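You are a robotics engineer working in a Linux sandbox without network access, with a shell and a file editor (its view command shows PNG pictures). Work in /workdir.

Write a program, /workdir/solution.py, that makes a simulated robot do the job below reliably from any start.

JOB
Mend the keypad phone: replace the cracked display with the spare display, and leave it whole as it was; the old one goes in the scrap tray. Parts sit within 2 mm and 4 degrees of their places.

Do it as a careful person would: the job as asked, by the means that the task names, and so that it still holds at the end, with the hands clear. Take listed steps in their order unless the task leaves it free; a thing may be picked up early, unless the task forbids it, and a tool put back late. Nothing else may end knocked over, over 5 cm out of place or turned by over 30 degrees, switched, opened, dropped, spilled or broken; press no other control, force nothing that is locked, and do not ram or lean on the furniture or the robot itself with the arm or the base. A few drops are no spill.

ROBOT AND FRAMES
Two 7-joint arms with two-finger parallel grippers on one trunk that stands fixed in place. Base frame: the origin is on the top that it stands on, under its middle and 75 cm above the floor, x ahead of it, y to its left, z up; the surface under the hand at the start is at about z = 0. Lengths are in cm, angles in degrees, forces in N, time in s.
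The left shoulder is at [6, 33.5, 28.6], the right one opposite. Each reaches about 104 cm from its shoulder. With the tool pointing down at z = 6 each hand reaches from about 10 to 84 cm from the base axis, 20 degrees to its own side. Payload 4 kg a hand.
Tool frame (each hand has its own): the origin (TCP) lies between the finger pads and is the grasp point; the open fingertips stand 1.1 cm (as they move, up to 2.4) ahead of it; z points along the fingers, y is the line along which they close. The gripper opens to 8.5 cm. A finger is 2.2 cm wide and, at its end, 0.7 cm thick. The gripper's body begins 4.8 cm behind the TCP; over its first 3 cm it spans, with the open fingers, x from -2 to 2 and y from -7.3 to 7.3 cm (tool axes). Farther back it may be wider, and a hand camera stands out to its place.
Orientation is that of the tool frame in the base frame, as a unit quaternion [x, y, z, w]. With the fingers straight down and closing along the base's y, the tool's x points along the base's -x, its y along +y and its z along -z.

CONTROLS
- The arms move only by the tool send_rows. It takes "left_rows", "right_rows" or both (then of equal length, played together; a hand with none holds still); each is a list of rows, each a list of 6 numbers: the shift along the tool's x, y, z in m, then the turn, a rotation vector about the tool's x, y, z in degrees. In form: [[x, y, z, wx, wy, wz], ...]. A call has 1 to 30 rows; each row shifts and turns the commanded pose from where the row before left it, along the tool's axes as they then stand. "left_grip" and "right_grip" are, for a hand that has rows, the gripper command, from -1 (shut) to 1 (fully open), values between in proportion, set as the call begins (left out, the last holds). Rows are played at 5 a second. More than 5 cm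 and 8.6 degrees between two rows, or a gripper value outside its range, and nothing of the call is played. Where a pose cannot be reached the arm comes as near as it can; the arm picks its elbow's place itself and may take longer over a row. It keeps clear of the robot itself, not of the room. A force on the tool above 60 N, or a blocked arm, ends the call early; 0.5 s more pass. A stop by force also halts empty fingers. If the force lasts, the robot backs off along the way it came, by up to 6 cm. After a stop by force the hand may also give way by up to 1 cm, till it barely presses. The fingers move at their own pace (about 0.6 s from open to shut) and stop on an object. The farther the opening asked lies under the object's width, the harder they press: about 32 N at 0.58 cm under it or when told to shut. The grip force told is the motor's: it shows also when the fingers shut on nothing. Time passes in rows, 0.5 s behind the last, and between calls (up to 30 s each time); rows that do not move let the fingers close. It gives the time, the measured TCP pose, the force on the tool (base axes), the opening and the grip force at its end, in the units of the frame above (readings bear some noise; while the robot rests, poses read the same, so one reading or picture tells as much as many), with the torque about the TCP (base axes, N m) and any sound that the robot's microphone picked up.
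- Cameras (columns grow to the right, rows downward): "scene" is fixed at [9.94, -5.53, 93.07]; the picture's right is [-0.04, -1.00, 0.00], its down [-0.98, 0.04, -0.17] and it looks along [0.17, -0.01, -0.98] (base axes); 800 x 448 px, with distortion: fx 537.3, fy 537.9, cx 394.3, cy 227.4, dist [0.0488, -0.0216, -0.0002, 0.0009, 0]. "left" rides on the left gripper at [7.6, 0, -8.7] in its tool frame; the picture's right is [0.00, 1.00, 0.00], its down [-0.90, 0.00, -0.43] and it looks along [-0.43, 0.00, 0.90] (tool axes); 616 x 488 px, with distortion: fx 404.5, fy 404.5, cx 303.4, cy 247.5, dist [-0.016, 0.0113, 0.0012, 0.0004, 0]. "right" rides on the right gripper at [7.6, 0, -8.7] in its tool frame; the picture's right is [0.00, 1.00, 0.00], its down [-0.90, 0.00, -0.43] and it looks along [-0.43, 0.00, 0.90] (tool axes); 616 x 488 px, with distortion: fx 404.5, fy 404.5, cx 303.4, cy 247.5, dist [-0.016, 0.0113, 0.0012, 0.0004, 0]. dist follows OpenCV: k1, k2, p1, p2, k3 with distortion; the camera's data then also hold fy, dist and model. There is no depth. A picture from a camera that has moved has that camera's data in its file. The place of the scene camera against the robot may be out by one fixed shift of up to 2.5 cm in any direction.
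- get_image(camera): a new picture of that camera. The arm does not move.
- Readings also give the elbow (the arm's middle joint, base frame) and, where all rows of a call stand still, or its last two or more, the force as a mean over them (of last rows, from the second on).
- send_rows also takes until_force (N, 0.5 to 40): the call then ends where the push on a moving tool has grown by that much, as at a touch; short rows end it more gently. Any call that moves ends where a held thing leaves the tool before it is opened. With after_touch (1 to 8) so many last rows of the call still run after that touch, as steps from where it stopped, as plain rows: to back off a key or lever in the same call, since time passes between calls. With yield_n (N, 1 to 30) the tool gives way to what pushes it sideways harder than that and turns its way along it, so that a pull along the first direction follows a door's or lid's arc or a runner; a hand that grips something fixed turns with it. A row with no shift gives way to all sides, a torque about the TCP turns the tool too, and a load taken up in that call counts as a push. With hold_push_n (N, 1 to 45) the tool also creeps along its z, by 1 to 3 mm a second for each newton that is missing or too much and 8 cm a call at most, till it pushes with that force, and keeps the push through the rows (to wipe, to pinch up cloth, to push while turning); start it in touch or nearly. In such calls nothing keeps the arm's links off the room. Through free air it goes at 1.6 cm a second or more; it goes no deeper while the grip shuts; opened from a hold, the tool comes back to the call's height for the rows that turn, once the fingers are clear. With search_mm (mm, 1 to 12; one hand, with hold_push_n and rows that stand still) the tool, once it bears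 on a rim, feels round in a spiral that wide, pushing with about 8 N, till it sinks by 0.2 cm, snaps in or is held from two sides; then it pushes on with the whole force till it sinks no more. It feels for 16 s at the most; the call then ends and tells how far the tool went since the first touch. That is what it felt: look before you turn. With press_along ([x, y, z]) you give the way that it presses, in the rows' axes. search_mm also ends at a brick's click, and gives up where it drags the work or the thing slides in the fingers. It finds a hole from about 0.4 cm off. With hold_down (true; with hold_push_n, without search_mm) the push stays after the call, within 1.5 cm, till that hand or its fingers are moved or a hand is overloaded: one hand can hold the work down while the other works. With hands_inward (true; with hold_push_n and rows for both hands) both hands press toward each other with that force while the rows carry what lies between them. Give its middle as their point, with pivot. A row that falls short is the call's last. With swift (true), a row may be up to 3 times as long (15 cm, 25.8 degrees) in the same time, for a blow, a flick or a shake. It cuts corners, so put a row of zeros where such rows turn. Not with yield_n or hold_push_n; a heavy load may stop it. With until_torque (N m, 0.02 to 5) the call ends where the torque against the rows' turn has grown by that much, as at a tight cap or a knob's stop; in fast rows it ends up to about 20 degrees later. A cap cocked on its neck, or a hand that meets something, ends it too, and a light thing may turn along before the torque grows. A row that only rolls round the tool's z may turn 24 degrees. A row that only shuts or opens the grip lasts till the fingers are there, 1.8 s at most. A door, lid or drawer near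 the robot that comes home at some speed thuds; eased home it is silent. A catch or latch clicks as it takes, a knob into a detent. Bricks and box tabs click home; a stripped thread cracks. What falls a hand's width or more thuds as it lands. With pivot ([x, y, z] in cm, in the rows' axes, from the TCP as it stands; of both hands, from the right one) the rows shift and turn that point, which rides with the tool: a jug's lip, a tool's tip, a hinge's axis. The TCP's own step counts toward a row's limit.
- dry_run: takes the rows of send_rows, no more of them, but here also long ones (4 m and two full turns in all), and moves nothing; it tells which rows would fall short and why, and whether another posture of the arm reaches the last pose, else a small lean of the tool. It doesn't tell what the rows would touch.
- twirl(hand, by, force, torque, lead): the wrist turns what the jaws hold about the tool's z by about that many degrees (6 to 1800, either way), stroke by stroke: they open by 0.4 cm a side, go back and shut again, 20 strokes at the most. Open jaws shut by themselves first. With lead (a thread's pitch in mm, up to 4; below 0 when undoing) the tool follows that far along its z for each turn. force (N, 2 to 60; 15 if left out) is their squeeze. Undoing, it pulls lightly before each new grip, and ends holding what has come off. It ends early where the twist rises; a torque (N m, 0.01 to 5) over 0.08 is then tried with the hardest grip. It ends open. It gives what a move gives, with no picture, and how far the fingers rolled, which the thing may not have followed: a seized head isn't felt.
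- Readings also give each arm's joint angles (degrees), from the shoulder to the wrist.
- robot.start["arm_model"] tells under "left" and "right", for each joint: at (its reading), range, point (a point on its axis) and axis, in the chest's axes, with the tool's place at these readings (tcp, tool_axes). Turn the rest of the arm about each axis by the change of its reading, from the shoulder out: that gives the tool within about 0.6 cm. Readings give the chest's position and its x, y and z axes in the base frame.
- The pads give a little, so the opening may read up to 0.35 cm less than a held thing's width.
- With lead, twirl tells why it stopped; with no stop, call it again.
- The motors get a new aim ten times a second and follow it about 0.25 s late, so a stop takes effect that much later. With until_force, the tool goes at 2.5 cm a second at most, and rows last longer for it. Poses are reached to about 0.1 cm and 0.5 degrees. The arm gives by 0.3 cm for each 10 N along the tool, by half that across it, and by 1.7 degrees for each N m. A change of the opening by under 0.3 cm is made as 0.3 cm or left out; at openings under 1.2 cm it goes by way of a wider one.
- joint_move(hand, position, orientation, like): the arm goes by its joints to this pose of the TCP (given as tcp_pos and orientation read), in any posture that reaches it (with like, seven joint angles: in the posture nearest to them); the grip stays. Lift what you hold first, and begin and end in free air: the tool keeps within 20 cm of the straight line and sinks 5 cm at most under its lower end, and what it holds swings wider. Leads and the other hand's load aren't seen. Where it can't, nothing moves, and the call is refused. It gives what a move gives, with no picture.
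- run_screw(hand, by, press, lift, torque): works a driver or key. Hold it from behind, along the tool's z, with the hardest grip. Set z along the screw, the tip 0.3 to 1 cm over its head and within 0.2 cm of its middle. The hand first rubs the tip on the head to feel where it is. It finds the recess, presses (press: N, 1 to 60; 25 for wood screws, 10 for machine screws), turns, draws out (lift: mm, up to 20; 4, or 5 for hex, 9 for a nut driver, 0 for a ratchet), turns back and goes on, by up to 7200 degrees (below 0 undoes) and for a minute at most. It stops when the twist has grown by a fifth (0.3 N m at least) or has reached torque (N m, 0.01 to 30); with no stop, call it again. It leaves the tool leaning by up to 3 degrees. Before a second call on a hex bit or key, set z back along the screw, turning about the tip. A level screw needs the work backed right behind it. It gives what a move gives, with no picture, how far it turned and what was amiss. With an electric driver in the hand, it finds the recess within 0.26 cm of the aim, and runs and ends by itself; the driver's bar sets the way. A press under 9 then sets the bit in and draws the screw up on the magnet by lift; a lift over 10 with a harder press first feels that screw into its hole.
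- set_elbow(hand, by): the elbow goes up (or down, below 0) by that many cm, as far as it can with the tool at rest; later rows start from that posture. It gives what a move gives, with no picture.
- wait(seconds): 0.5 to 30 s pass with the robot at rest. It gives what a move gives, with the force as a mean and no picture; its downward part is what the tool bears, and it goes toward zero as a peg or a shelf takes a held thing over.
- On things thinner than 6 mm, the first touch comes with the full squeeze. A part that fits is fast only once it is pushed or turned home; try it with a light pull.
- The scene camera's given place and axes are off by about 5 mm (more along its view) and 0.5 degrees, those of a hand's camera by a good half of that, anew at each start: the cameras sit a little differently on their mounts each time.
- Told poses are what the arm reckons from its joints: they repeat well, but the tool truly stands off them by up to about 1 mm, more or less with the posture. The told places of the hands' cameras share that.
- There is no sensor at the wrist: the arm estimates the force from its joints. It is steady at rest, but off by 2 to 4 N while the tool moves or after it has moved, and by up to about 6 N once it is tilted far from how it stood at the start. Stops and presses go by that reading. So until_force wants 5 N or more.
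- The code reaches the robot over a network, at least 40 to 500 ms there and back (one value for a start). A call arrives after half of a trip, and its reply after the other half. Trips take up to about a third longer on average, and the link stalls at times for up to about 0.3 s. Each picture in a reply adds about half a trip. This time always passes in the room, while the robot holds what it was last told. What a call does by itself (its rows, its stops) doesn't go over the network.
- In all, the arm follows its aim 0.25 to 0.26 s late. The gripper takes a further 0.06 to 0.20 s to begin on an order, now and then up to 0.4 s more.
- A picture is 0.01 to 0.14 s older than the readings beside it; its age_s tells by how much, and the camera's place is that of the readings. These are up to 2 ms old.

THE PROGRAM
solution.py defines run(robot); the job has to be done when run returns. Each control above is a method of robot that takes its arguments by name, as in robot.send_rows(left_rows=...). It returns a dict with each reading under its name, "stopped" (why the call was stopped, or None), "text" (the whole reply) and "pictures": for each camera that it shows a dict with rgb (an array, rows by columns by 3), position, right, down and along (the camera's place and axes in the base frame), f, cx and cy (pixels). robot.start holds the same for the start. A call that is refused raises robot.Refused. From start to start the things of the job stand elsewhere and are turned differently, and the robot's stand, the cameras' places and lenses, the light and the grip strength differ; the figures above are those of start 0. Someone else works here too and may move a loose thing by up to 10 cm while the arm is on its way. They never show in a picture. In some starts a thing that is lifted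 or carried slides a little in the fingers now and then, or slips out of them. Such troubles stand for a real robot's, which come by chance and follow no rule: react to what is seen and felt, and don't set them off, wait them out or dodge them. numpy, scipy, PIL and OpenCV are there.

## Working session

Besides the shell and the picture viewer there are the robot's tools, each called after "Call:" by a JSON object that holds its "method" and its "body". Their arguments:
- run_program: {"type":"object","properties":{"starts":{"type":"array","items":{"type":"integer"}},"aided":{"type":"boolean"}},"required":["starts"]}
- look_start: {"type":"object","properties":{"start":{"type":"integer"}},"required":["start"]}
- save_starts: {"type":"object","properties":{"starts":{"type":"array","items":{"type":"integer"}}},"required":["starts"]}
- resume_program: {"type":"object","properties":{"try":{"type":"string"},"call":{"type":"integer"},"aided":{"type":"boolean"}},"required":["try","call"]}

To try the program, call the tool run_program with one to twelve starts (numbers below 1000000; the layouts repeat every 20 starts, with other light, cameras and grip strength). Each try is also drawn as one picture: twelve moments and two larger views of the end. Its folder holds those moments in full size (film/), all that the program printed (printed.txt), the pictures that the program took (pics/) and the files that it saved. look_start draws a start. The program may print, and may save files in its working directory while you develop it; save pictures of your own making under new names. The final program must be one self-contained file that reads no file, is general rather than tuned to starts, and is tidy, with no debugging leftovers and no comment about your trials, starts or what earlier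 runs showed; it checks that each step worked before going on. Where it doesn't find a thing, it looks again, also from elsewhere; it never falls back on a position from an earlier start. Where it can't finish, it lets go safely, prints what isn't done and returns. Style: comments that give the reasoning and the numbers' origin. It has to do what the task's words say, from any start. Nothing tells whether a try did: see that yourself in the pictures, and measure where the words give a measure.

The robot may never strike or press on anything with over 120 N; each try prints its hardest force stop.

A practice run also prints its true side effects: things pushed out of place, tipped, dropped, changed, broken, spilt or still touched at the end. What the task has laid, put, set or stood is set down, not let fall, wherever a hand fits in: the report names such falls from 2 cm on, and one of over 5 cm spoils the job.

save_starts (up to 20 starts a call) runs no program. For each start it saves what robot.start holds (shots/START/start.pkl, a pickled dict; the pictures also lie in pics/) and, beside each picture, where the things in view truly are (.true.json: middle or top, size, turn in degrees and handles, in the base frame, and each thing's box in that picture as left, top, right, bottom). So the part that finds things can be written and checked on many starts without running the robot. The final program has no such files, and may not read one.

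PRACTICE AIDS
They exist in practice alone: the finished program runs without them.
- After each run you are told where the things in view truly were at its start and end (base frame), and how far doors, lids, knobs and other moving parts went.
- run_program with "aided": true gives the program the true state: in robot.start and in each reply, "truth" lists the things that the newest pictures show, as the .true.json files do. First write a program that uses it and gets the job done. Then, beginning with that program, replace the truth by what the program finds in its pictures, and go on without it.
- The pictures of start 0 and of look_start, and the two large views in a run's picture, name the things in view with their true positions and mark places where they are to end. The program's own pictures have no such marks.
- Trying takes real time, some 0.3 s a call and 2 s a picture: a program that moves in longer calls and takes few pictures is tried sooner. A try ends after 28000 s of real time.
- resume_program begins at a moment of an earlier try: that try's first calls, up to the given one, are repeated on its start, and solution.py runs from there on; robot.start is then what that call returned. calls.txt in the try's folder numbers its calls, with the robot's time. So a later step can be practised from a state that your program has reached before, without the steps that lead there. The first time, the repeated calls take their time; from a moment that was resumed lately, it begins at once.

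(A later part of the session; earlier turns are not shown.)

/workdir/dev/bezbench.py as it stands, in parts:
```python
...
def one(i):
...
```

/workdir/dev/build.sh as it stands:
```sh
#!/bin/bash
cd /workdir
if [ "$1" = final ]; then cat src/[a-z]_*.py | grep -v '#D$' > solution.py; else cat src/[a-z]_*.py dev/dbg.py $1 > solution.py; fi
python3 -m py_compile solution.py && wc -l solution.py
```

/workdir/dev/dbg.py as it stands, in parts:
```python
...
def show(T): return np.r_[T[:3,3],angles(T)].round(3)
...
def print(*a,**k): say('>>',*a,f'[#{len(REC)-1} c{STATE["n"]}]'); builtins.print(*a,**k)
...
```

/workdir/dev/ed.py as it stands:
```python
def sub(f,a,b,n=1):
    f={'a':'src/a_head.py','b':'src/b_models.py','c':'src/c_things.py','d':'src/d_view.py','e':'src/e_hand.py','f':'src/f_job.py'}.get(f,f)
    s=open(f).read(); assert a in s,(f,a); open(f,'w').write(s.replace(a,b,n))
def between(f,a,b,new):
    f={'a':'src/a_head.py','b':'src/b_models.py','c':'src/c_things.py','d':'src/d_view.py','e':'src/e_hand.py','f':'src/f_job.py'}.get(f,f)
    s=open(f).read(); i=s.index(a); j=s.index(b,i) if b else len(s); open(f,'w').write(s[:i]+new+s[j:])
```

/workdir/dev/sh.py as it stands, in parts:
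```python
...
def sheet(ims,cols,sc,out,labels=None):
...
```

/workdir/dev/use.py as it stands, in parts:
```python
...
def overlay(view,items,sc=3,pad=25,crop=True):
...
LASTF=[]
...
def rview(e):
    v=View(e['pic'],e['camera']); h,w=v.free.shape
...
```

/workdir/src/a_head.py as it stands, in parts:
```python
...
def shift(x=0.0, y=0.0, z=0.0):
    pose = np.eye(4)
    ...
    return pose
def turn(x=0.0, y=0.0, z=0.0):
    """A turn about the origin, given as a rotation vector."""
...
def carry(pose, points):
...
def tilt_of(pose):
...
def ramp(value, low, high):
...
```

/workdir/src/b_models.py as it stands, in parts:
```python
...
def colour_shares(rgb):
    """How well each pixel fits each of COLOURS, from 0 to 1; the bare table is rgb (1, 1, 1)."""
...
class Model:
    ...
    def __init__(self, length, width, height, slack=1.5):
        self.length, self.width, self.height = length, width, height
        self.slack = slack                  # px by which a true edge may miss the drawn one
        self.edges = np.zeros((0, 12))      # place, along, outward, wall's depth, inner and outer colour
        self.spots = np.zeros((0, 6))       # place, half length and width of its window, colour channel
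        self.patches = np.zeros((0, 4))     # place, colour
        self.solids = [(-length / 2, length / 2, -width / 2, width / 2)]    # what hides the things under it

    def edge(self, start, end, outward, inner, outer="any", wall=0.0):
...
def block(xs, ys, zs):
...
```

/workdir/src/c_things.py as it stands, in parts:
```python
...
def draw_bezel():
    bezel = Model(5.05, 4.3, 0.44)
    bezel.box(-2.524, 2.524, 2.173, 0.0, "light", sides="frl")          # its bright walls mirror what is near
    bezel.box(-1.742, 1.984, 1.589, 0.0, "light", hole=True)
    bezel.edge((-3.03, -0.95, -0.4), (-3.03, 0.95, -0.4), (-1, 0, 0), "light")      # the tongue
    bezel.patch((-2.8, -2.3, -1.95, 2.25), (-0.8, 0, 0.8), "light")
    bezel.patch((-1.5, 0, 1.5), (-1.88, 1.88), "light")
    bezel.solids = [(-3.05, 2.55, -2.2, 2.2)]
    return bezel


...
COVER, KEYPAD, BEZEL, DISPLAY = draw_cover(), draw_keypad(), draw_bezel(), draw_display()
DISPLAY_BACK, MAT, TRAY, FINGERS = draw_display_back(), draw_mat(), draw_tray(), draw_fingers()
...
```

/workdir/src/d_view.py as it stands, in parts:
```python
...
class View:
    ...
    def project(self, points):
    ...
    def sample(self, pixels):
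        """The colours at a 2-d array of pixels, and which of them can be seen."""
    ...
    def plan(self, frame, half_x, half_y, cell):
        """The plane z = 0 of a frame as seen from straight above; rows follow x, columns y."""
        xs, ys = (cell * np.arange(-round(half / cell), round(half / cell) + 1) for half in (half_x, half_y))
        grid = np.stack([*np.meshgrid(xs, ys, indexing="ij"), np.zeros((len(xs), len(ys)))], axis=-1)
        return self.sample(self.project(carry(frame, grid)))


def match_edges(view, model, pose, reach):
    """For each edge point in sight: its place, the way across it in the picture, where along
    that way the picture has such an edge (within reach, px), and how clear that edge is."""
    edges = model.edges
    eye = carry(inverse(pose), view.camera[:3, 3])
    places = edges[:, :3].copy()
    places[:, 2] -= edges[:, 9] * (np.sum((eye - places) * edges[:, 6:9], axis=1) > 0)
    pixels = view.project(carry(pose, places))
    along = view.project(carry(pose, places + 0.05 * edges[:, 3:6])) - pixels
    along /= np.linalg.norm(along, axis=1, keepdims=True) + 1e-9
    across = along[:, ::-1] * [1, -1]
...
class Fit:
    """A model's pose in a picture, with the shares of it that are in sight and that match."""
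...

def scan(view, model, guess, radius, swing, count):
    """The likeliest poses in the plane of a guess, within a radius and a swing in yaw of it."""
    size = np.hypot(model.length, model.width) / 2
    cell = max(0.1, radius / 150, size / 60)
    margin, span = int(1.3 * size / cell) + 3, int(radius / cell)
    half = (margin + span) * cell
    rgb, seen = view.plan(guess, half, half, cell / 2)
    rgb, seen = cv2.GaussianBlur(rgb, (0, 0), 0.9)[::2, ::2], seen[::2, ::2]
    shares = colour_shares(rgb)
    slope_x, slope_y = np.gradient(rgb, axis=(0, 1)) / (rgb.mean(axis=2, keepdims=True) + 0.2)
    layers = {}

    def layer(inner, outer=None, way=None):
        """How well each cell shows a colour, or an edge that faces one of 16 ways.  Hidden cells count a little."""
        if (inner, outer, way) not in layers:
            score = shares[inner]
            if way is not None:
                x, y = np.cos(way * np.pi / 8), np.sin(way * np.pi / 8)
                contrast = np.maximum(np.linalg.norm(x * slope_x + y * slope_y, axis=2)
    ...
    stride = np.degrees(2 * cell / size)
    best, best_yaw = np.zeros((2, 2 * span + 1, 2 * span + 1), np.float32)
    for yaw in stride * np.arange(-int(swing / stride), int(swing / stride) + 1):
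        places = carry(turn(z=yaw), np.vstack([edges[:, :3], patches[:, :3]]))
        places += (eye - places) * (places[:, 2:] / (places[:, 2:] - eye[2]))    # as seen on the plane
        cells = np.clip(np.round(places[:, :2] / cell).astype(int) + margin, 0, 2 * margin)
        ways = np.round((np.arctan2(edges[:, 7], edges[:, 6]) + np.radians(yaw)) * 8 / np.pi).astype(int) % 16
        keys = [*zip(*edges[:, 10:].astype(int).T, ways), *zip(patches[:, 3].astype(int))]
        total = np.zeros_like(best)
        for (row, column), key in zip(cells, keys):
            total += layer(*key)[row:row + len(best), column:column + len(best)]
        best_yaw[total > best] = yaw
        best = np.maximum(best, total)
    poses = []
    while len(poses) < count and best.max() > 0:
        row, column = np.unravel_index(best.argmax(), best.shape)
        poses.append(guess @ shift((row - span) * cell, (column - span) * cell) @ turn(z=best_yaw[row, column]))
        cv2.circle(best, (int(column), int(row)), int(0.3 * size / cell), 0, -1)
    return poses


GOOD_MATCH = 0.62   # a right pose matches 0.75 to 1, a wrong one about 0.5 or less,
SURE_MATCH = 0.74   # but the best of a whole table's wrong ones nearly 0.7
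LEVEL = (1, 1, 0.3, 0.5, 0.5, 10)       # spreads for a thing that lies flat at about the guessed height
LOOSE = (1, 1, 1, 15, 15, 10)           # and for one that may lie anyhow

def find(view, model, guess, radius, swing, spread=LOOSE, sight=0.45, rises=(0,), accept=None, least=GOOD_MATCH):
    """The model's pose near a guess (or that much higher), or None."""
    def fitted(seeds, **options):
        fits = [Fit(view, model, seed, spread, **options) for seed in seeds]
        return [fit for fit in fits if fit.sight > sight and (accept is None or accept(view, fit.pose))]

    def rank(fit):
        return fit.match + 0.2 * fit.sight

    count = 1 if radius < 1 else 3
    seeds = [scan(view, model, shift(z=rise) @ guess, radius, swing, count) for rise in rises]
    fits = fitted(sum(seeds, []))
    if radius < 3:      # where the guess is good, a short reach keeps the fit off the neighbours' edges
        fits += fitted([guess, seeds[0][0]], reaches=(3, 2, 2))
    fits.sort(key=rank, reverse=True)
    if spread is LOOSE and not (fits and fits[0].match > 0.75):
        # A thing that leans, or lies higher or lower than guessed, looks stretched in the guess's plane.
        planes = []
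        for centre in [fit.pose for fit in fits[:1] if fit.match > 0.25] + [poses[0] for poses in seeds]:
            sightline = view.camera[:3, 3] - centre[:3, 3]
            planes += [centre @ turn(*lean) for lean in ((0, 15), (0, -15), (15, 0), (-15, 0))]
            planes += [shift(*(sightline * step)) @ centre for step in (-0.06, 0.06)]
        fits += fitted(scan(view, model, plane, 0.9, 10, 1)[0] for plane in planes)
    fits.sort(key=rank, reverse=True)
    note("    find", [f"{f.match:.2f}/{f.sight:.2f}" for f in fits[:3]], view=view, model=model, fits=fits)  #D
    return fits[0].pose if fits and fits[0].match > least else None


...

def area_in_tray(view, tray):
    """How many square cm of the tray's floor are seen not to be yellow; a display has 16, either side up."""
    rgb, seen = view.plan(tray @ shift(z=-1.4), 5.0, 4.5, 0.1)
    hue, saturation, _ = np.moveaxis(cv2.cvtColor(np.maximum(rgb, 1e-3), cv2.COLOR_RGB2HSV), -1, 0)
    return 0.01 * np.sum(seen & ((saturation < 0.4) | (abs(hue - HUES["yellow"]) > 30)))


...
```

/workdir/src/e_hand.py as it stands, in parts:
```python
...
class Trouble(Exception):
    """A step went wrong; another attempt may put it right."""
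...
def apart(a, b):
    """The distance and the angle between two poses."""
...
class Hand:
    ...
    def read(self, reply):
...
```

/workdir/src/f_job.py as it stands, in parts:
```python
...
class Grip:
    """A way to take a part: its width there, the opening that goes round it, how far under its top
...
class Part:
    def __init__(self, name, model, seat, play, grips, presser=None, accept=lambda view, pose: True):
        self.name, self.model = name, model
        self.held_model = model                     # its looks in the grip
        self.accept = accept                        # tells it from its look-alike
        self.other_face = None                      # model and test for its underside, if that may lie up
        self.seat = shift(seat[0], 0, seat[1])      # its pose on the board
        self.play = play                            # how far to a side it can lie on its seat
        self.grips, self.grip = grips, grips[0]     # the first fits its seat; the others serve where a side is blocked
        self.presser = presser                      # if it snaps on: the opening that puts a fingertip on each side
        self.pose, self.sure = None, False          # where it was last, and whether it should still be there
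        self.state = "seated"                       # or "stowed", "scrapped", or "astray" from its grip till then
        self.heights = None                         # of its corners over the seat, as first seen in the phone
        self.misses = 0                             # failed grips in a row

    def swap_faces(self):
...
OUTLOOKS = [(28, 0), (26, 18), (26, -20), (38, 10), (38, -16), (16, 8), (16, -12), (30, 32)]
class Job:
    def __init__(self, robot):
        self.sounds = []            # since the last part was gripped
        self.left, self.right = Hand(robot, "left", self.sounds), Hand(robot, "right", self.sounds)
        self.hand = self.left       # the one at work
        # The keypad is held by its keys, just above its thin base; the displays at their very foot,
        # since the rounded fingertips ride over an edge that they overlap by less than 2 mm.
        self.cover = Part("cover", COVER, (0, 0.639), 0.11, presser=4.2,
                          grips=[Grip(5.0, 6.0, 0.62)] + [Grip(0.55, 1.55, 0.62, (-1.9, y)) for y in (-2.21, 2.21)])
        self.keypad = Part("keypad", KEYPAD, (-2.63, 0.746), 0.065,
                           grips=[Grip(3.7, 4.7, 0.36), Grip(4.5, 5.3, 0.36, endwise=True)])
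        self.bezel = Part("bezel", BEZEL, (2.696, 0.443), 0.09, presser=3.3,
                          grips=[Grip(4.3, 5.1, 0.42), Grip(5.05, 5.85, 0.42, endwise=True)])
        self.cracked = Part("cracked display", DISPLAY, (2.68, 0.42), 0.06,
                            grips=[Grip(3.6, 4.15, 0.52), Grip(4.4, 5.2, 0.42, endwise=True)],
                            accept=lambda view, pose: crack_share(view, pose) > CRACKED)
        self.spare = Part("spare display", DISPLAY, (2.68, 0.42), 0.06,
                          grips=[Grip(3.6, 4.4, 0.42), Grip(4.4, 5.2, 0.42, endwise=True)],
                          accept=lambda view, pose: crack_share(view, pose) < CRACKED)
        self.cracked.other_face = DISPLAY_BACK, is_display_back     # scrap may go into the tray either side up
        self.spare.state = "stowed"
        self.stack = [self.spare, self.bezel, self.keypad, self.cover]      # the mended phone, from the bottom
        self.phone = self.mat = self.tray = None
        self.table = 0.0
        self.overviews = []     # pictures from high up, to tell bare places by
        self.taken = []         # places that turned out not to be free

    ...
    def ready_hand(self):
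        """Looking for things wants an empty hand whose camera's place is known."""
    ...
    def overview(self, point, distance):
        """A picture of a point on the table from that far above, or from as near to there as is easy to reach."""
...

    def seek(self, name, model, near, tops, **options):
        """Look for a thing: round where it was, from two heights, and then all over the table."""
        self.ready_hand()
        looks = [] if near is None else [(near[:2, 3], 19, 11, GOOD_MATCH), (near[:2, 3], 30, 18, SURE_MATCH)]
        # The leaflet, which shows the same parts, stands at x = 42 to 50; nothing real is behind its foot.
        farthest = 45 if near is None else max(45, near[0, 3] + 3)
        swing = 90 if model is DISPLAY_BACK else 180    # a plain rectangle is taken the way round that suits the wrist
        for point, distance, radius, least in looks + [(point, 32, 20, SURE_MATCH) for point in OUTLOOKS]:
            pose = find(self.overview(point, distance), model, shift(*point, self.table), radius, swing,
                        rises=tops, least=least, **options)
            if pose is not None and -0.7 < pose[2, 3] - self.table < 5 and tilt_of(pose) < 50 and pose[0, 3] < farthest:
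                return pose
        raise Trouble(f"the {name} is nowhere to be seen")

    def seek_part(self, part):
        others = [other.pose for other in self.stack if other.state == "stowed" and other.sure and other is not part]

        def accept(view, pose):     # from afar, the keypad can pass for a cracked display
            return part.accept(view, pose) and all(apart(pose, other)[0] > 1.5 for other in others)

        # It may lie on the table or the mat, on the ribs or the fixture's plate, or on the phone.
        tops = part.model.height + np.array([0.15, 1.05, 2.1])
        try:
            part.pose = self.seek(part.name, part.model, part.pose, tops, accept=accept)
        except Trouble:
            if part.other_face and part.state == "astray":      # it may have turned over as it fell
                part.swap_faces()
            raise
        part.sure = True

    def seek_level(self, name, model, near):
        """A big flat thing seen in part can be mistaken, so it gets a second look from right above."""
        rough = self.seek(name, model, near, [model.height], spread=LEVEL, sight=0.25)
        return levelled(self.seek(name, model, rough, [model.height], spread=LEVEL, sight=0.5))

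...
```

```bash
cd /workdir; cat > /tmp/e2.py <<'EOF'
exec(open('/workdir/dev/ed.py').read())
sub('b','''        self.patches = np.zeros((0, 4))     # place, colour
''','''        self.patches = np.zeros((0, 4))     # place, colour
        self.plain = np.zeros((0, 3))       # places that show no edge, for a thing that is itself faint
''')
sub('c','''    bezel.solids = [(-3.05, 2.55, -2.2, 2.2)]
''','''    along = np.linspace(-1.7, 1.7, 9)                                   # the middle of each of its four bars
    bezel.plain = np.vstack([block((-2.13, 2.25), along, [0]), block(along, (-1.88, 1.88), [0])])
    bezel.solids = [(-3.05, 2.55, -2.2, 2.2)]
''')
sub('d','''        return self.sample(self.project(carry(frame, grid)))

''','''        return self.sample(self.project(carry(frame, grid)))

    def slopes(self, frame, half, cell):
        """A smoothed square plan, with its colour's relative slopes along x and y and how plain each cell is."""
        rgb, seen = self.plan(frame, half, half, cell / 2)
        rgb, seen = cv2.GaussianBlur(rgb, (0, 0), 0.9)[::2, ::2], seen[::2, ::2]
        slopes = np.gradient(rgb, axis=(0, 1)) / (rgb.mean(axis=2, keepdims=True) + 0.2)
        # Shading stays under 0.1 a cell; among keys, rims and cracks it is 0.3 and more.
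        return rgb, seen, slopes, np.where(seen, ramp(np.linalg.norm(slopes, axis=(0, 3)), 0.25, 0.1), 1)

''')
sub('d','''def scan(view, model, guess, radius, swing, count):
    """The likeliest poses in the plane of a guess, within a radius and a swing in yaw of it."""
''','''def scan(view, model, guess, radius, swing, count, faint=False):
    """The likeliest poses in the plane of a guess, within a radius and a swing in yaw of it.

    For a faint thing, busy places are marked down: their many strong edges would outdo its own."""
''')
between('d','''    half = (margin + span) * cell
''','''    layers = {}''','''    rgb, seen, (slope_x, slope_y), plain = view.slopes(guess, (margin + span) * cell, cell)
    shares = colour_shares(rgb)
''')
between('d','''        total = np.zeros_like(best)
''','''        best_yaw[total > best] = yaw''','''        total = np.zeros_like(best)
        for (row, column), key in zip(cells, keys):
            total += layer(*key)[row:row + len(best), column:column + len(best)]
        if faint:
            cells = np.round(carry(turn(z=yaw), model.plain)[:, :2] / cell).astype(int) + margin
            total *= np.mean([plain[row:row + len(best), column:column + len(best)] for row, column in cells], axis=0)
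''')
sub('d','''    fits = fitted(sum(seeds, []))
''','''    if len(model.plain) and swing == 180:       # the bezel is grey like the table, and so nearly square
        seeds.append([scan(view, model, seed @ turn(z=yaw), 0.9, 10, 1)[0]      # that each quarter turn is tried
                      for seed in scan(view, model, shift(z=rises[0]) @ guess, radius, swing, 2, faint=True)
                      for yaw in (0, 90, 180, 270)])
    fits = fitted(sum(seeds, []))
''')
sub('d','''def area_in_tray(view, tray):''','''def is_bezel(view, pose):
    """A bezel's bars are plain throughout; what has its outline on a bare display or a keypad is half plain at most."""
    plain = view.slopes(pose, 3.0, 0.1)[3]
    rows, columns = np.round((BEZEL.plain[:, :2] + 3.0) / 0.1).astype(int).T
    return plain[rows, columns].mean() > 0.7


def area_in_tray(view, tray):''')
sub('f','''grips=[Grip(4.3, 5.1, 0.42), Grip(5.05, 5.85, 0.42, endwise=True)])''','''grips=[Grip(4.3, 5.1, 0.42), Grip(5.05, 5.85, 0.42, endwise=True)], accept=is_bezel)''')
between('f','''    def seek(self, name, model, near, tops, **options):''','''    def seek_part''','''    def seek(self, name, model, near, tops, accept=anything, **options):
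        """Look for a thing: round where it was, from two heights, and then all over the table."""
        self.ready_hand()
        looks = [] if near is None else [(near[:2, 3], 19, 11, GOOD_MATCH), (near[:2, 3], 30, 18, SURE_MATCH)]
        # The leaflet, which shows the same parts, stands at x = 42 to 50; nothing real is behind its foot.
        farthest = 45 if near is None else max(45, near[0, 3] + 3)
        swing = 90 if model is DISPLAY_BACK else 180    # a plain rectangle is taken the way round that suits the wrist

        def likely(view, pose):
            return (-0.7 < pose[2, 3] - self.table < 5 and tilt_of(pose) < 50 and pose[0, 3] < farthest
                    and accept(view, pose))

        for point, distance, radius, least in looks + [(point, 32, 20, SURE_MATCH) for point in OUTLOOKS]:
            pose = find(self.overview(point, distance), model, shift(*point, self.table), radius, swing,
                        rises=tops, accept=likely, least=least, **options)
            if pose is not None:
                return pose
        raise Trouble(f"the {name} is nowhere to be seen")

''')
sub('f','presser=None, accept=lambda view, pose: True):','presser=None, accept=anything):')
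sub('d','''def find(view, model, guess, radius, swing, spread=LOOSE, sight=0.45, rises=(0,), accept=None, least=GOOD_MATCH):''','''def anything(view, pose):
    return True


def find(view, model, guess, radius, swing, spread=LOOSE, sight=0.45, rises=(0,), accept=anything, least=GOOD_MATCH):''')
sub('d','(accept is None or accept(view, fit.pose))','accept(view, fit.pose)')
EOF
python3 /tmp/e2.py; cat > /tmp/o1.py <<'EOF'
def bench_opts(T):
    return dict(accept=lambda view,pose: -0.7 < pose[2, 3] - T['table'] < 5 and tilt_of(pose) < 50 and pose[0, 3] < 45 and is_bezel(view,pose))
EOF
time python3 dev/bezbench.py /tmp/o1.py
```

```text
045_start104 21 11 vis none 0.51 None [ 32.8 -14.    0.4  -0.   -0.5   0.1]
045_start104 22 18 vis turned 0.81 [  31.4  -13.8    3.6   20.3   32.6 -170.9] [ 32.8 -14.    0.4  -0.   -0.5   0.1]
045_start104 26 20 vis turned 0.82 [ 32.6 -14.3   0.6  -2.   -2.5  90.2] [ 32.8 -14.    0.4  -0.   -0.5   0.1]
045_start167 44 20 vis false 0.93 [33.  -6.   0.8 -2.7 -8.7 92.3] [14.5 -3.9  0.3  0.1 -1.1  1.6]
045_start173 27 20 vis false 0.8 [ 23.  -14.2   0.7   2.4   3.6  89.7] [ 29.9 -14.    0.4   0.2  -0.1   0.1]
045_start41 35 18 vis turned 0.75 [  32.3  -17.     0.6    9.4    5.8 -154.6] [ 33.4 -16.5   0.4   0.2  -0.5  22.4]
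045_start41 37 20 vis turned 0.79 [  32.5  -16.9    0.1    7.6   -2.3 -156.9] [ 33.4 -16.5   0.4   0.2  -0.5  22.4]
045_start8 24 11 vis turned 0.76 [ 30.1 -14.3   0.6   1.2   1.6  89.5] [ 29.8 -14.    0.4  -0.4  -0.1  -0.4]
045_start8 25 18 vis none 0.7 None [ 29.8 -14.    0.4  -0.4  -0.1  -0.4]
045_start8 29 20 vis false 0.76 [ 25.1 -14.    0.4   1.7  -3.1 -90.5] [ 29.8 -14.    0.4  -0.4  -0.1  -0.4]
045_start83 49 20 vis turned 0.81 [ 27.  -17.2   0.4  17.6  -8.8  26.5] [ 28.  -17.1   0.4   0.2  -0.4  20. ]
('hid', 'table', 11, 'none') 1
('hid', 'table', 20, 'none') 13
('hid', 'table', 20, 'ok') 2
('vis', 'mat', 11, 'ok') 8
('vis', 'mat', 18, 'ok') 8
('vis', 'mat', 20, 'ok') 31
('vis', 'table', 11, 'none') 1
('vis', 'table', 11, 'ok') 25
('vis', 'table', 11, 'turned') 1
('vis', 'table', 18, 'none') 1
('vis', 'table', 18, 'ok') 25
('vis', 'table', 18, 'turned') 2
('vis', 'table', 20, 'false') 3
('vis', 'table', 20, 'none') 11
('vis', 'table', 20, 'ok') 62
('vis', 'table', 20, 'turned') 3
time 4.438253108620039 8.320909023284912
real	7m52.414s
user	13m33.842s
sys	1m11.859s
```

```bash
cd /workdir; cat > /tmp/t6.py <<'EOF'
__name__='x'
exec(open('/workdir/dev/bezbench.py').read()); exec(open('/tmp/o1.py').read())
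want=[('104',21),('104',22),('104',26),('167',44),('173',27),('41',35),('8',24),('8',29),('83',49)]
ims=[]
for i,(d,k,e,seen,inr) in enumerate(C):
    if (d[9:],k) in want:
        r=one(i); v=rview(e); T=e['test']
        print(d,k,r)
        for f in LASTF[:4]: print('    ',show(f.pose).round(1),round(f.match,2),round(f.sight,2))
        f=Fit(v,BEZEL,T['bezel'],LOOSE); print('   true',show(f.pose).round(1),round(f.match,2),is_bezel(v,f.pose))
        print('   seeds',[show(s).round(1)[[0,1,5]].tolist() for s in scan(v,BEZEL,shift(*T['pt'],T['table']+.59),T['rad'],180,4,faint=True)])
        im=overlay(v,[(BEZEL,LASTF[0].pose)],3,pad=40); ims.append(cv2.resize(im,(400,400)))
sheet(ims,3,1,'/tmp/a.png')
EOF
python3 /tmp/t6.py
```

```text
045_start104 21 ('none', 8.492850542068481, np.float64(0.5076462667920819), None)
     [ 26.4  -4.8   2.6  -6.   15.5 -87.2] 0.51 1.0
     [ 26.4  -4.7   2.5  -5.5  15.1 -87.3] 0.48 1.0
     [ 26.5  -4.7   2.4  -8.3  19.8 -86.2] 0.47 1.0
     [ 26.5  -4.6   1.9  -5.   15.1 -87.3] 0.45 1.0
   true [ 32.8 -14.    0.5   0.9   0.1   0.4] 0.91 True
   seeds [[32.2, -4.3, 0.0], [38.9, -5.9, 89.8], [32.8, -14.0, 0.0], [26.7, -4.5, -89.8]]
045_start104 22 ('turned', 15.841078996658325, np.float64(0.8100673355568985), array([  31.4,  -13.8,    3.6,   20.3,   32.6, -170.9]))
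     [  31.4  -13.8    3.6   20.3   32.6 -170.9] 0.81 1.0
     [  32.9  -14.     0.5   14.     3.6 -178.2] 0.69 1.0
     [  32.9  -14.     0.6   11.9    7.  -178. ] 0.69 1.0
     [  32.9  -14.     0.5   14.5    6.6 -177.7] 0.69 1.0
   true [ 32.9 -14.1   0.2   0.6  -1.3   0.2] 0.76 True
   seeds [[32.9, -14.0, -178.3], [26.5, -4.7, 0.0], [22.2, -11.8, 170.0], [20.9, -11.6, 165.9]]
045_start104 26 ('turned', 12.392735958099365, np.float64(0.8212785970838665), array([ 32.6, -14.3,   0.6,  -2. ,  -2.5,  90.2]))
     [ 32.6 -14.3   0.6  -2.   -2.5  90.2] 0.82 1.0
     [ 32.5 -13.5   0.6   2.7  -1.7 -89.3] 0.82 1.0
     [  33.1  -13.9    0.4    7.1    1.6 -179.3] 0.73 1.0
     [ 33.  -13.9   0.3   1.1  -1.2   0.5] 0.72 1.0
   true [ 32.9 -14.    0.2   0.    5.9  -0.1] 0.92 True
   seeds [[5.6, 4.5, -92.1], [32.9, -14.0, -179.7], [29.5, 7.3, 179.7], [23.1, -11.7, -4.6]]
045_start167 44 ('false', 6.61399245262146, np.float64(0.9348260838732839), array([33. , -6. ,  0.8, -2.7, -8.7, 92.3]))
     [33.  -6.   0.8 -2.7 -8.7 92.3] 0.93 0.51
     [35.2  3.7  2.   6.9 -5.2 93.4] 0.47 1.0
     [34.2  3.8  2.   3.7 -5.9 93.9] 0.45 1.0
   true [14.7 -4.   0.2 -0.1 -1.3  2.1] 0.88 True
   seeds [[35.6, 3.6, 92.1], [33.2, -5.9, 0.0], [14.7, -3.9, 179.7], [10.4, -3.2, 87.5]]
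045_start173 27 ('false', 8.192885637283325, np.float64(0.7997945883152614), array([ 23. , -14.2,   0.7,   2.4,   3.6,  89.7]))
     [ 23.  -14.2   0.7   2.4   3.6  89.7] 0.8 1.0
     [ 23.  -13.9   0.7  -3.9   2.  -90.4] 0.74 1.0
   true [ 29.6 -14.2   0.1  -1.1   2.4  -0.4] 0.73 True
   seeds [[24.8, -14.0, -87.5], [23.1, -14.0, -92.1], [25.7, -14.1, 87.5], [22.0, -14.1, 92.1]]
045_start41 35 ('turned', 5.351339101791382, np.float64(0.7529429045855026), array([  32.3,  -17. ,    0.6,    9.4,    5.8, -154.6]))
     [  32.3  -17.     0.6    9.4    5.8 -154.6] 0.75 1.0
     [  33.2  -16.5    0.9    6.     7.4 -155.8] 0.74 1.0
     [ 32.7 -16.3   0.9   3.5   0.4 -66.9] 0.6 1.0
     [ 32.7 -16.3   0.9   3.5   0.4 -66.9] 0.59 1.0
   true [ 32.3 -16.6   1.9  11.6  -9.6  26.5] 0.64 True
   seeds [[33.3, -16.6, -157.6], [32.3, -16.9, -157.6], [39.2, -3.3, 178.3], [33.8, -21.3, 112.0]]
045_start8 24 ('turned', 5.8336710929870605, np.float64(0.7648003813784591), array([ 30.1, -14.3,   0.6,   1.2,   1.6,  89.5]))
     [ 30.1 -14.3   0.6   1.2   1.6  89.5] 0.76 1.0
     [ 30.1 -13.6   0.6  -1.7   0.9 -90.5] 0.75 1.0
     [ 29.7 -14.    0.4   0.8  -5.2   0.2] 0.72 1.0
     [  30.   -14.     0.4    8.5    0.4 -179.6] 0.72 1.0
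   true [ 29.9 -14.    0.4   0.   -0.7  -0.3] 0.96 True
   seeds [[24.9, -13.9, -86.4], [29.6, -14.0, 0.0], [23.0, -14.1, 89.8], [24.0, -9.8, 0.0]]
045_start8 29 ('false', 11.476948499679565, np.float64(0.7564366894780115), array([ 25.1, -14. ,   0.4,   1.7,  -3.1, -90.5]))
     [ 25.1 -14.    0.4   1.7  -3.1 -90.5] 0.76 1.0
     [ 24.9 -14.    0.6   0.8  -2.5 -90.7] 0.75 1.0
     [ 24.9 -14.    0.7   1.4  -1.7 -90.4] 0.75 1.0
     [ 24.9 -14.2   0.7  -1.3  -1.6  89.9] 0.71 1.0
   true [ 29.3 -14.    0.5   2.2 -17.1   1.1] 0.84 True
   seeds [[27.7, -4.7, 0.0], [24.9, -14.0, -87.5], [23.1, -14.0, -92.1], [29.1, -14.0, 0.0]]
045_start83 49 ('turned', 6.518171787261963, np.float64(0.807800716229533), array([ 27. , -17.2,   0.4,  17.6,  -8.8,  26.5]))
     [ 27.  -17.2   0.4  17.6  -8.8  26.5] 0.81 1.0
     [  27.8  -17.     0.7    5.2    4.4 -158.3] 0.72 1.0
     [ 27.7 -17.3   0.4   9.4 -11.3 115.6] 0.66 1.0
     [ 5.4  5.3  0.5  0.6  1.5 90.2] 0.64 1.0
   true [ 28.5 -17.1  -0.   -4.3  11.8  16.4] 0.65 True
   seeds [[5.3, 4.5, -87.5], [27.9, -17.1, -156.6], [32.8, -4.5, 0.0], [26.9, -17.6, 23.0]]
```

View /tmp/a.png

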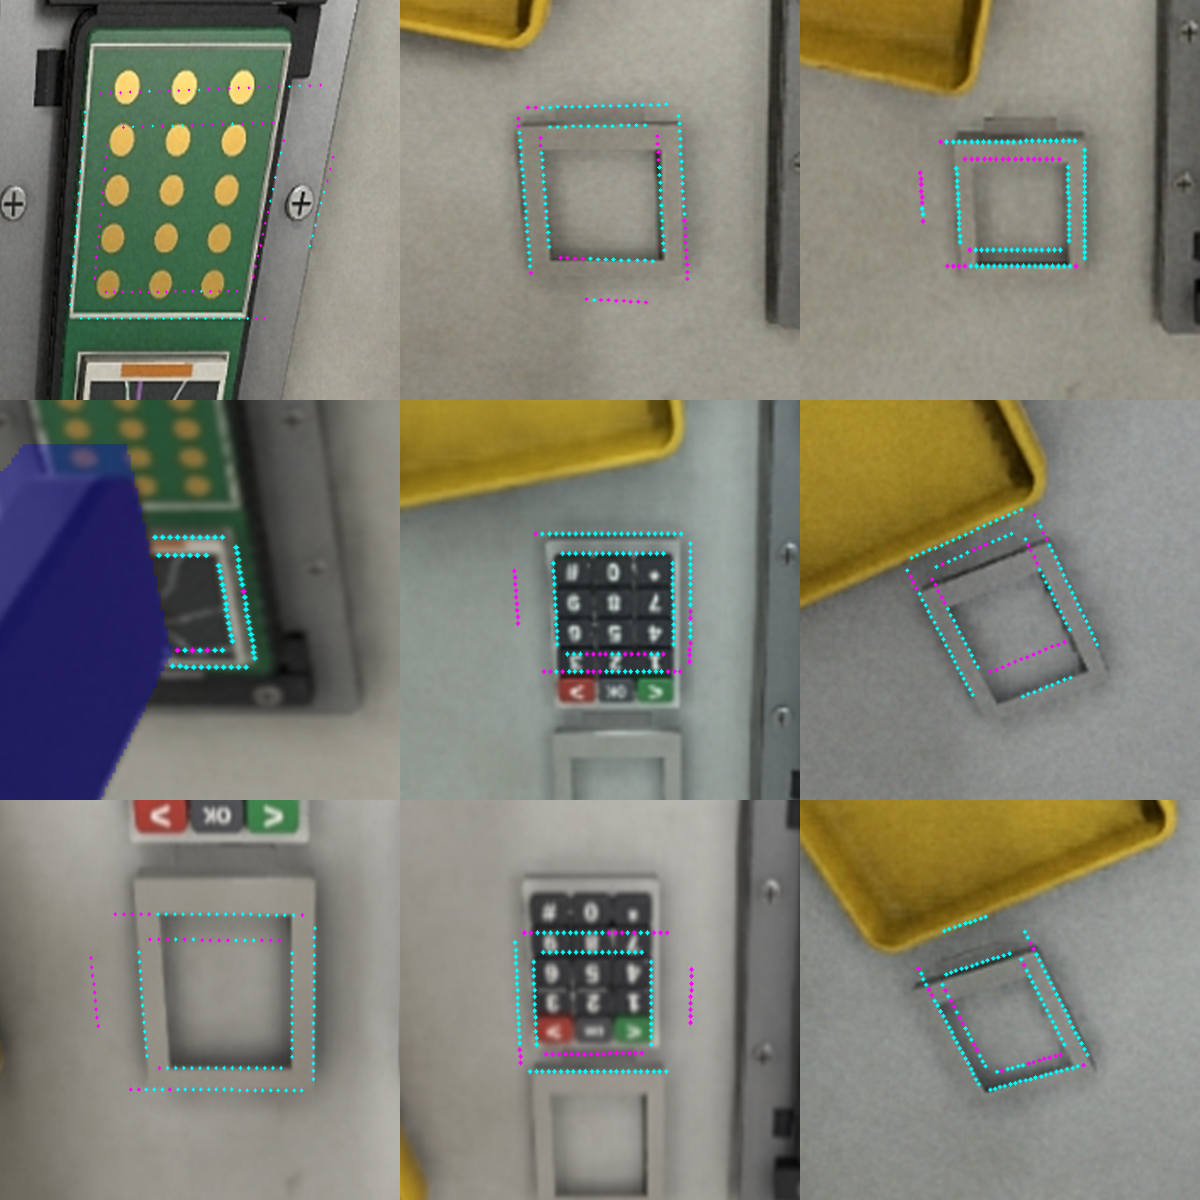

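```bash
cd /workdir; cat > /tmp/e3.py <<'EOF'
exec(open('/workdir/dev/ed.py').read())
between('d','''    def slopes(self''','''

def match_edges''','''    def slopes(self, frame, half, cell):
        """A smoothed square plan, with its colour's relative slopes along x and y and how plain grey each cell is."""
        rgb, seen = self.plan(frame, half, half, cell / 2)
        rgb, seen = cv2.GaussianBlur(rgb, (0, 0), 0.9)[::2, ::2], seen[::2, ::2]
        slopes = np.gradient(rgb, axis=(0, 1)) / (rgb.mean(axis=2, keepdims=True) + 0.2)
        # Shading stays under 0.1 a cell, and shade over 0.45; keys, rims and cracks have slopes of 0.3 and more.
        plain = ramp(np.linalg.norm(slopes, axis=(0, 3)), 0.22, 0.08) * ramp(rgb.min(axis=2), 0.28, 0.42)
        return rgb, seen, slopes, plain
''')
sub('d','''    shares = colour_shares(rgb)
    layers = {}''','''    shares, plain, layers = colour_shares(rgb), np.where(seen, plain, 0.7), {}''')
sub('d','''            total *= np.mean([plain[row:row + len(best), column:column + len(best)] for row, column in cells], axis=0)
''','''            total *= sum(plain[row:row + len(best), column:column + len(best)] for row, column in cells) ** 2
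''')
between('d','''    if len(model.plain) and swing == 180:''','''    if radius < 3: ''','''    fits = fitted(sum(seeds, []))
    if len(model.plain) and swing == 180:   # the bezel is faint on the table, and so nearly square that any side fits
        faint = scan(view, model, shift(z=model.height) @ guess, radius, swing, count, faint=True)
        turned = [scan(view, model, seed @ turn(z=yaw), 0.9, 10, 1)[0] for seed in faint for yaw in (0, 90, 180, 270)]
        fits += fitted(turned, LEVEL, reaches=(3, 2, 2))
''')
sub('d','def fitted(seeds, **options):','def fitted(seeds, spread=spread, **options):')
between('d','''def is_bezel''','''def area_in_tray''','''def is_bezel(view, pose):
    """A bezel's bars are plain throughout; what has its outline on a bare display or a keypad is half plain at most."""
    _, seen, _, plain = view.slopes(pose, 3.0, 0.1)
    cells = tuple(np.round((BEZEL.plain[:, :2] + 3.0) / 0.1).astype(int).T)
    return (plain * seen)[cells].sum() > 0.7 * seen[cells].sum()


''')
sub('b','# places that show no edge, for a thing that is itself faint','# places that are plain grey, for a thing that is faint on the table')
EOF
python3 /tmp/e3.py; time python3 dev/bezbench.py /tmp/o1.py
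```

```text
Still running in the background as job /tmp/bash_jobs.1000/d22eaa9debc0 (pid 10742).
```

```bash
cat /tmp/bash_jobs.1000/d22eaa9debc0/stdout /tmp/bash_jobs.1000/d22eaa9debc0/stderr
```

```text
045_start104 22 18 vis none 0.69 None [ 32.8 -14.    0.4  -0.   -0.5   0.1]
045_start173 27 20 vis turned 0.75 [ 29.6 -13.7   0.5  -0.    0.  -90.2] [ 29.9 -14.    0.4   0.2  -0.1   0.1]
045_start41 35 18 vis turned 0.78 [  32.2  -17.     0.4    0.1    0.  -155.9] [ 33.4 -16.5   0.4   0.2  -0.5  22.4]
045_start41 37 20 vis turned 0.79 [  32.6  -16.9    0.     8.4   -2.6 -156.8] [ 33.4 -16.5   0.4   0.2  -0.5  22.4]
045_start62 69 20 hid turned 0.76 [ 36.1 -20.    1.  -29.5   1.1 152.6] [ 36.7 -20.4   0.4   0.    0.  -30. ]
045_start8 25 18 vis none 0.71 None [ 29.8 -14.    0.4  -0.4  -0.1  -0.4]
045_start8 27 20 vis turned 0.79 [ 28.4 -14.2   1.6  -0.9  10.9 177.9] [ 29.8 -14.    0.4  -0.4  -0.1  -0.4]
045_start83 49 20 vis turned 0.81 [ 27.1 -17.2   0.3  17.7  -9.3  26.6] [ 28.  -17.1   0.4   0.2  -0.4  20. ]
('hid', 'table', 11, 'none') 1
('hid', 'table', 20, 'none') 12
('hid', 'table', 20, 'ok') 2
('hid', 'table', 20, 'turned') 1
('vis', 'mat', 11, 'ok') 8
('vis', 'mat', 18, 'ok') 8
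('vis', 'mat', 20, 'ok') 31
('vis', 'table', 11, 'ok') 27
('vis', 'table', 18, 'none') 2
('vis', 'table', 18, 'ok') 25
('vis', 'table', 18, 'turned') 1
('vis', 'table', 20, 'none') 6
('vis', 'table', 20, 'ok') 69
('vis', 'table', 20, 'turned') 4
time 6.196222419061032 12.168742895126343

real	10m35.240s
user	18m7.398s
sys	2m10.727s
```

```bash
cd /workdir; cat > /tmp/e4.py <<'EOF'
exec(open('/workdir/dev/ed.py').read())
between('f','''        try:
            part.pose = self.seek(part.name''','''    def seek_level''','''        try:
            pose = self.seek(part.name, part.model, part.pose, tops, accept)
            if part is self.bezel:      # from afar its tongue hardly shows, so it can seem turned
                pose = self.seek(part.name, part.model, pose, tops, accept)
        except Trouble:
            if part.other_face and part.state == "astray":      # it may have turned over as it fell
                part.swap_faces()
            raise
        if part.misses and apart(pose, part.pose)[0] > 2:       # it was moved; the grips were not at fault
            part.misses = 0
        part.pose, part.sure = pose, True

''')
EOF
python3 /tmp/e4.py; sed -n '/def seek_part/,/def seek_level/p' src/f_job.py; dev/build.sh
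```

```text
    def seek_part(self, part):
        others = [other.pose for other in self.stack if other.state == "stowed" and other.sure and other is not part]

        def accept(view, pose):     # from afar, the keypad can pass for a cracked display
            return part.accept(view, pose) and all(apart(pose, other)[0] > 1.5 for other in others)

        # It may lie on the table or the mat, on the ribs or the fixture's plate, or on the phone.
        tops = part.model.height + np.array([0.15, 1.05, 2.1])
        try:
            pose = self.seek(part.name, part.model, part.pose, tops, accept)
            if part is self.bezel:      # from afar its tongue hardly shows, so it can seem turned
                pose = self.seek(part.name, part.model, pose, tops, accept)
        except Trouble:
            if part.other_face and part.state == "astray":      # it may have turned over as it fell
                part.swap_faces()
            raise
        if part.misses and apart(pose, part.pose)[0] > 2:       # it was moved; the grips were not at fault
            part.misses = 0
        part.pose, part.sure = pose, True

    def seek_level(self, name, model, near):
1347 solution.py
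```

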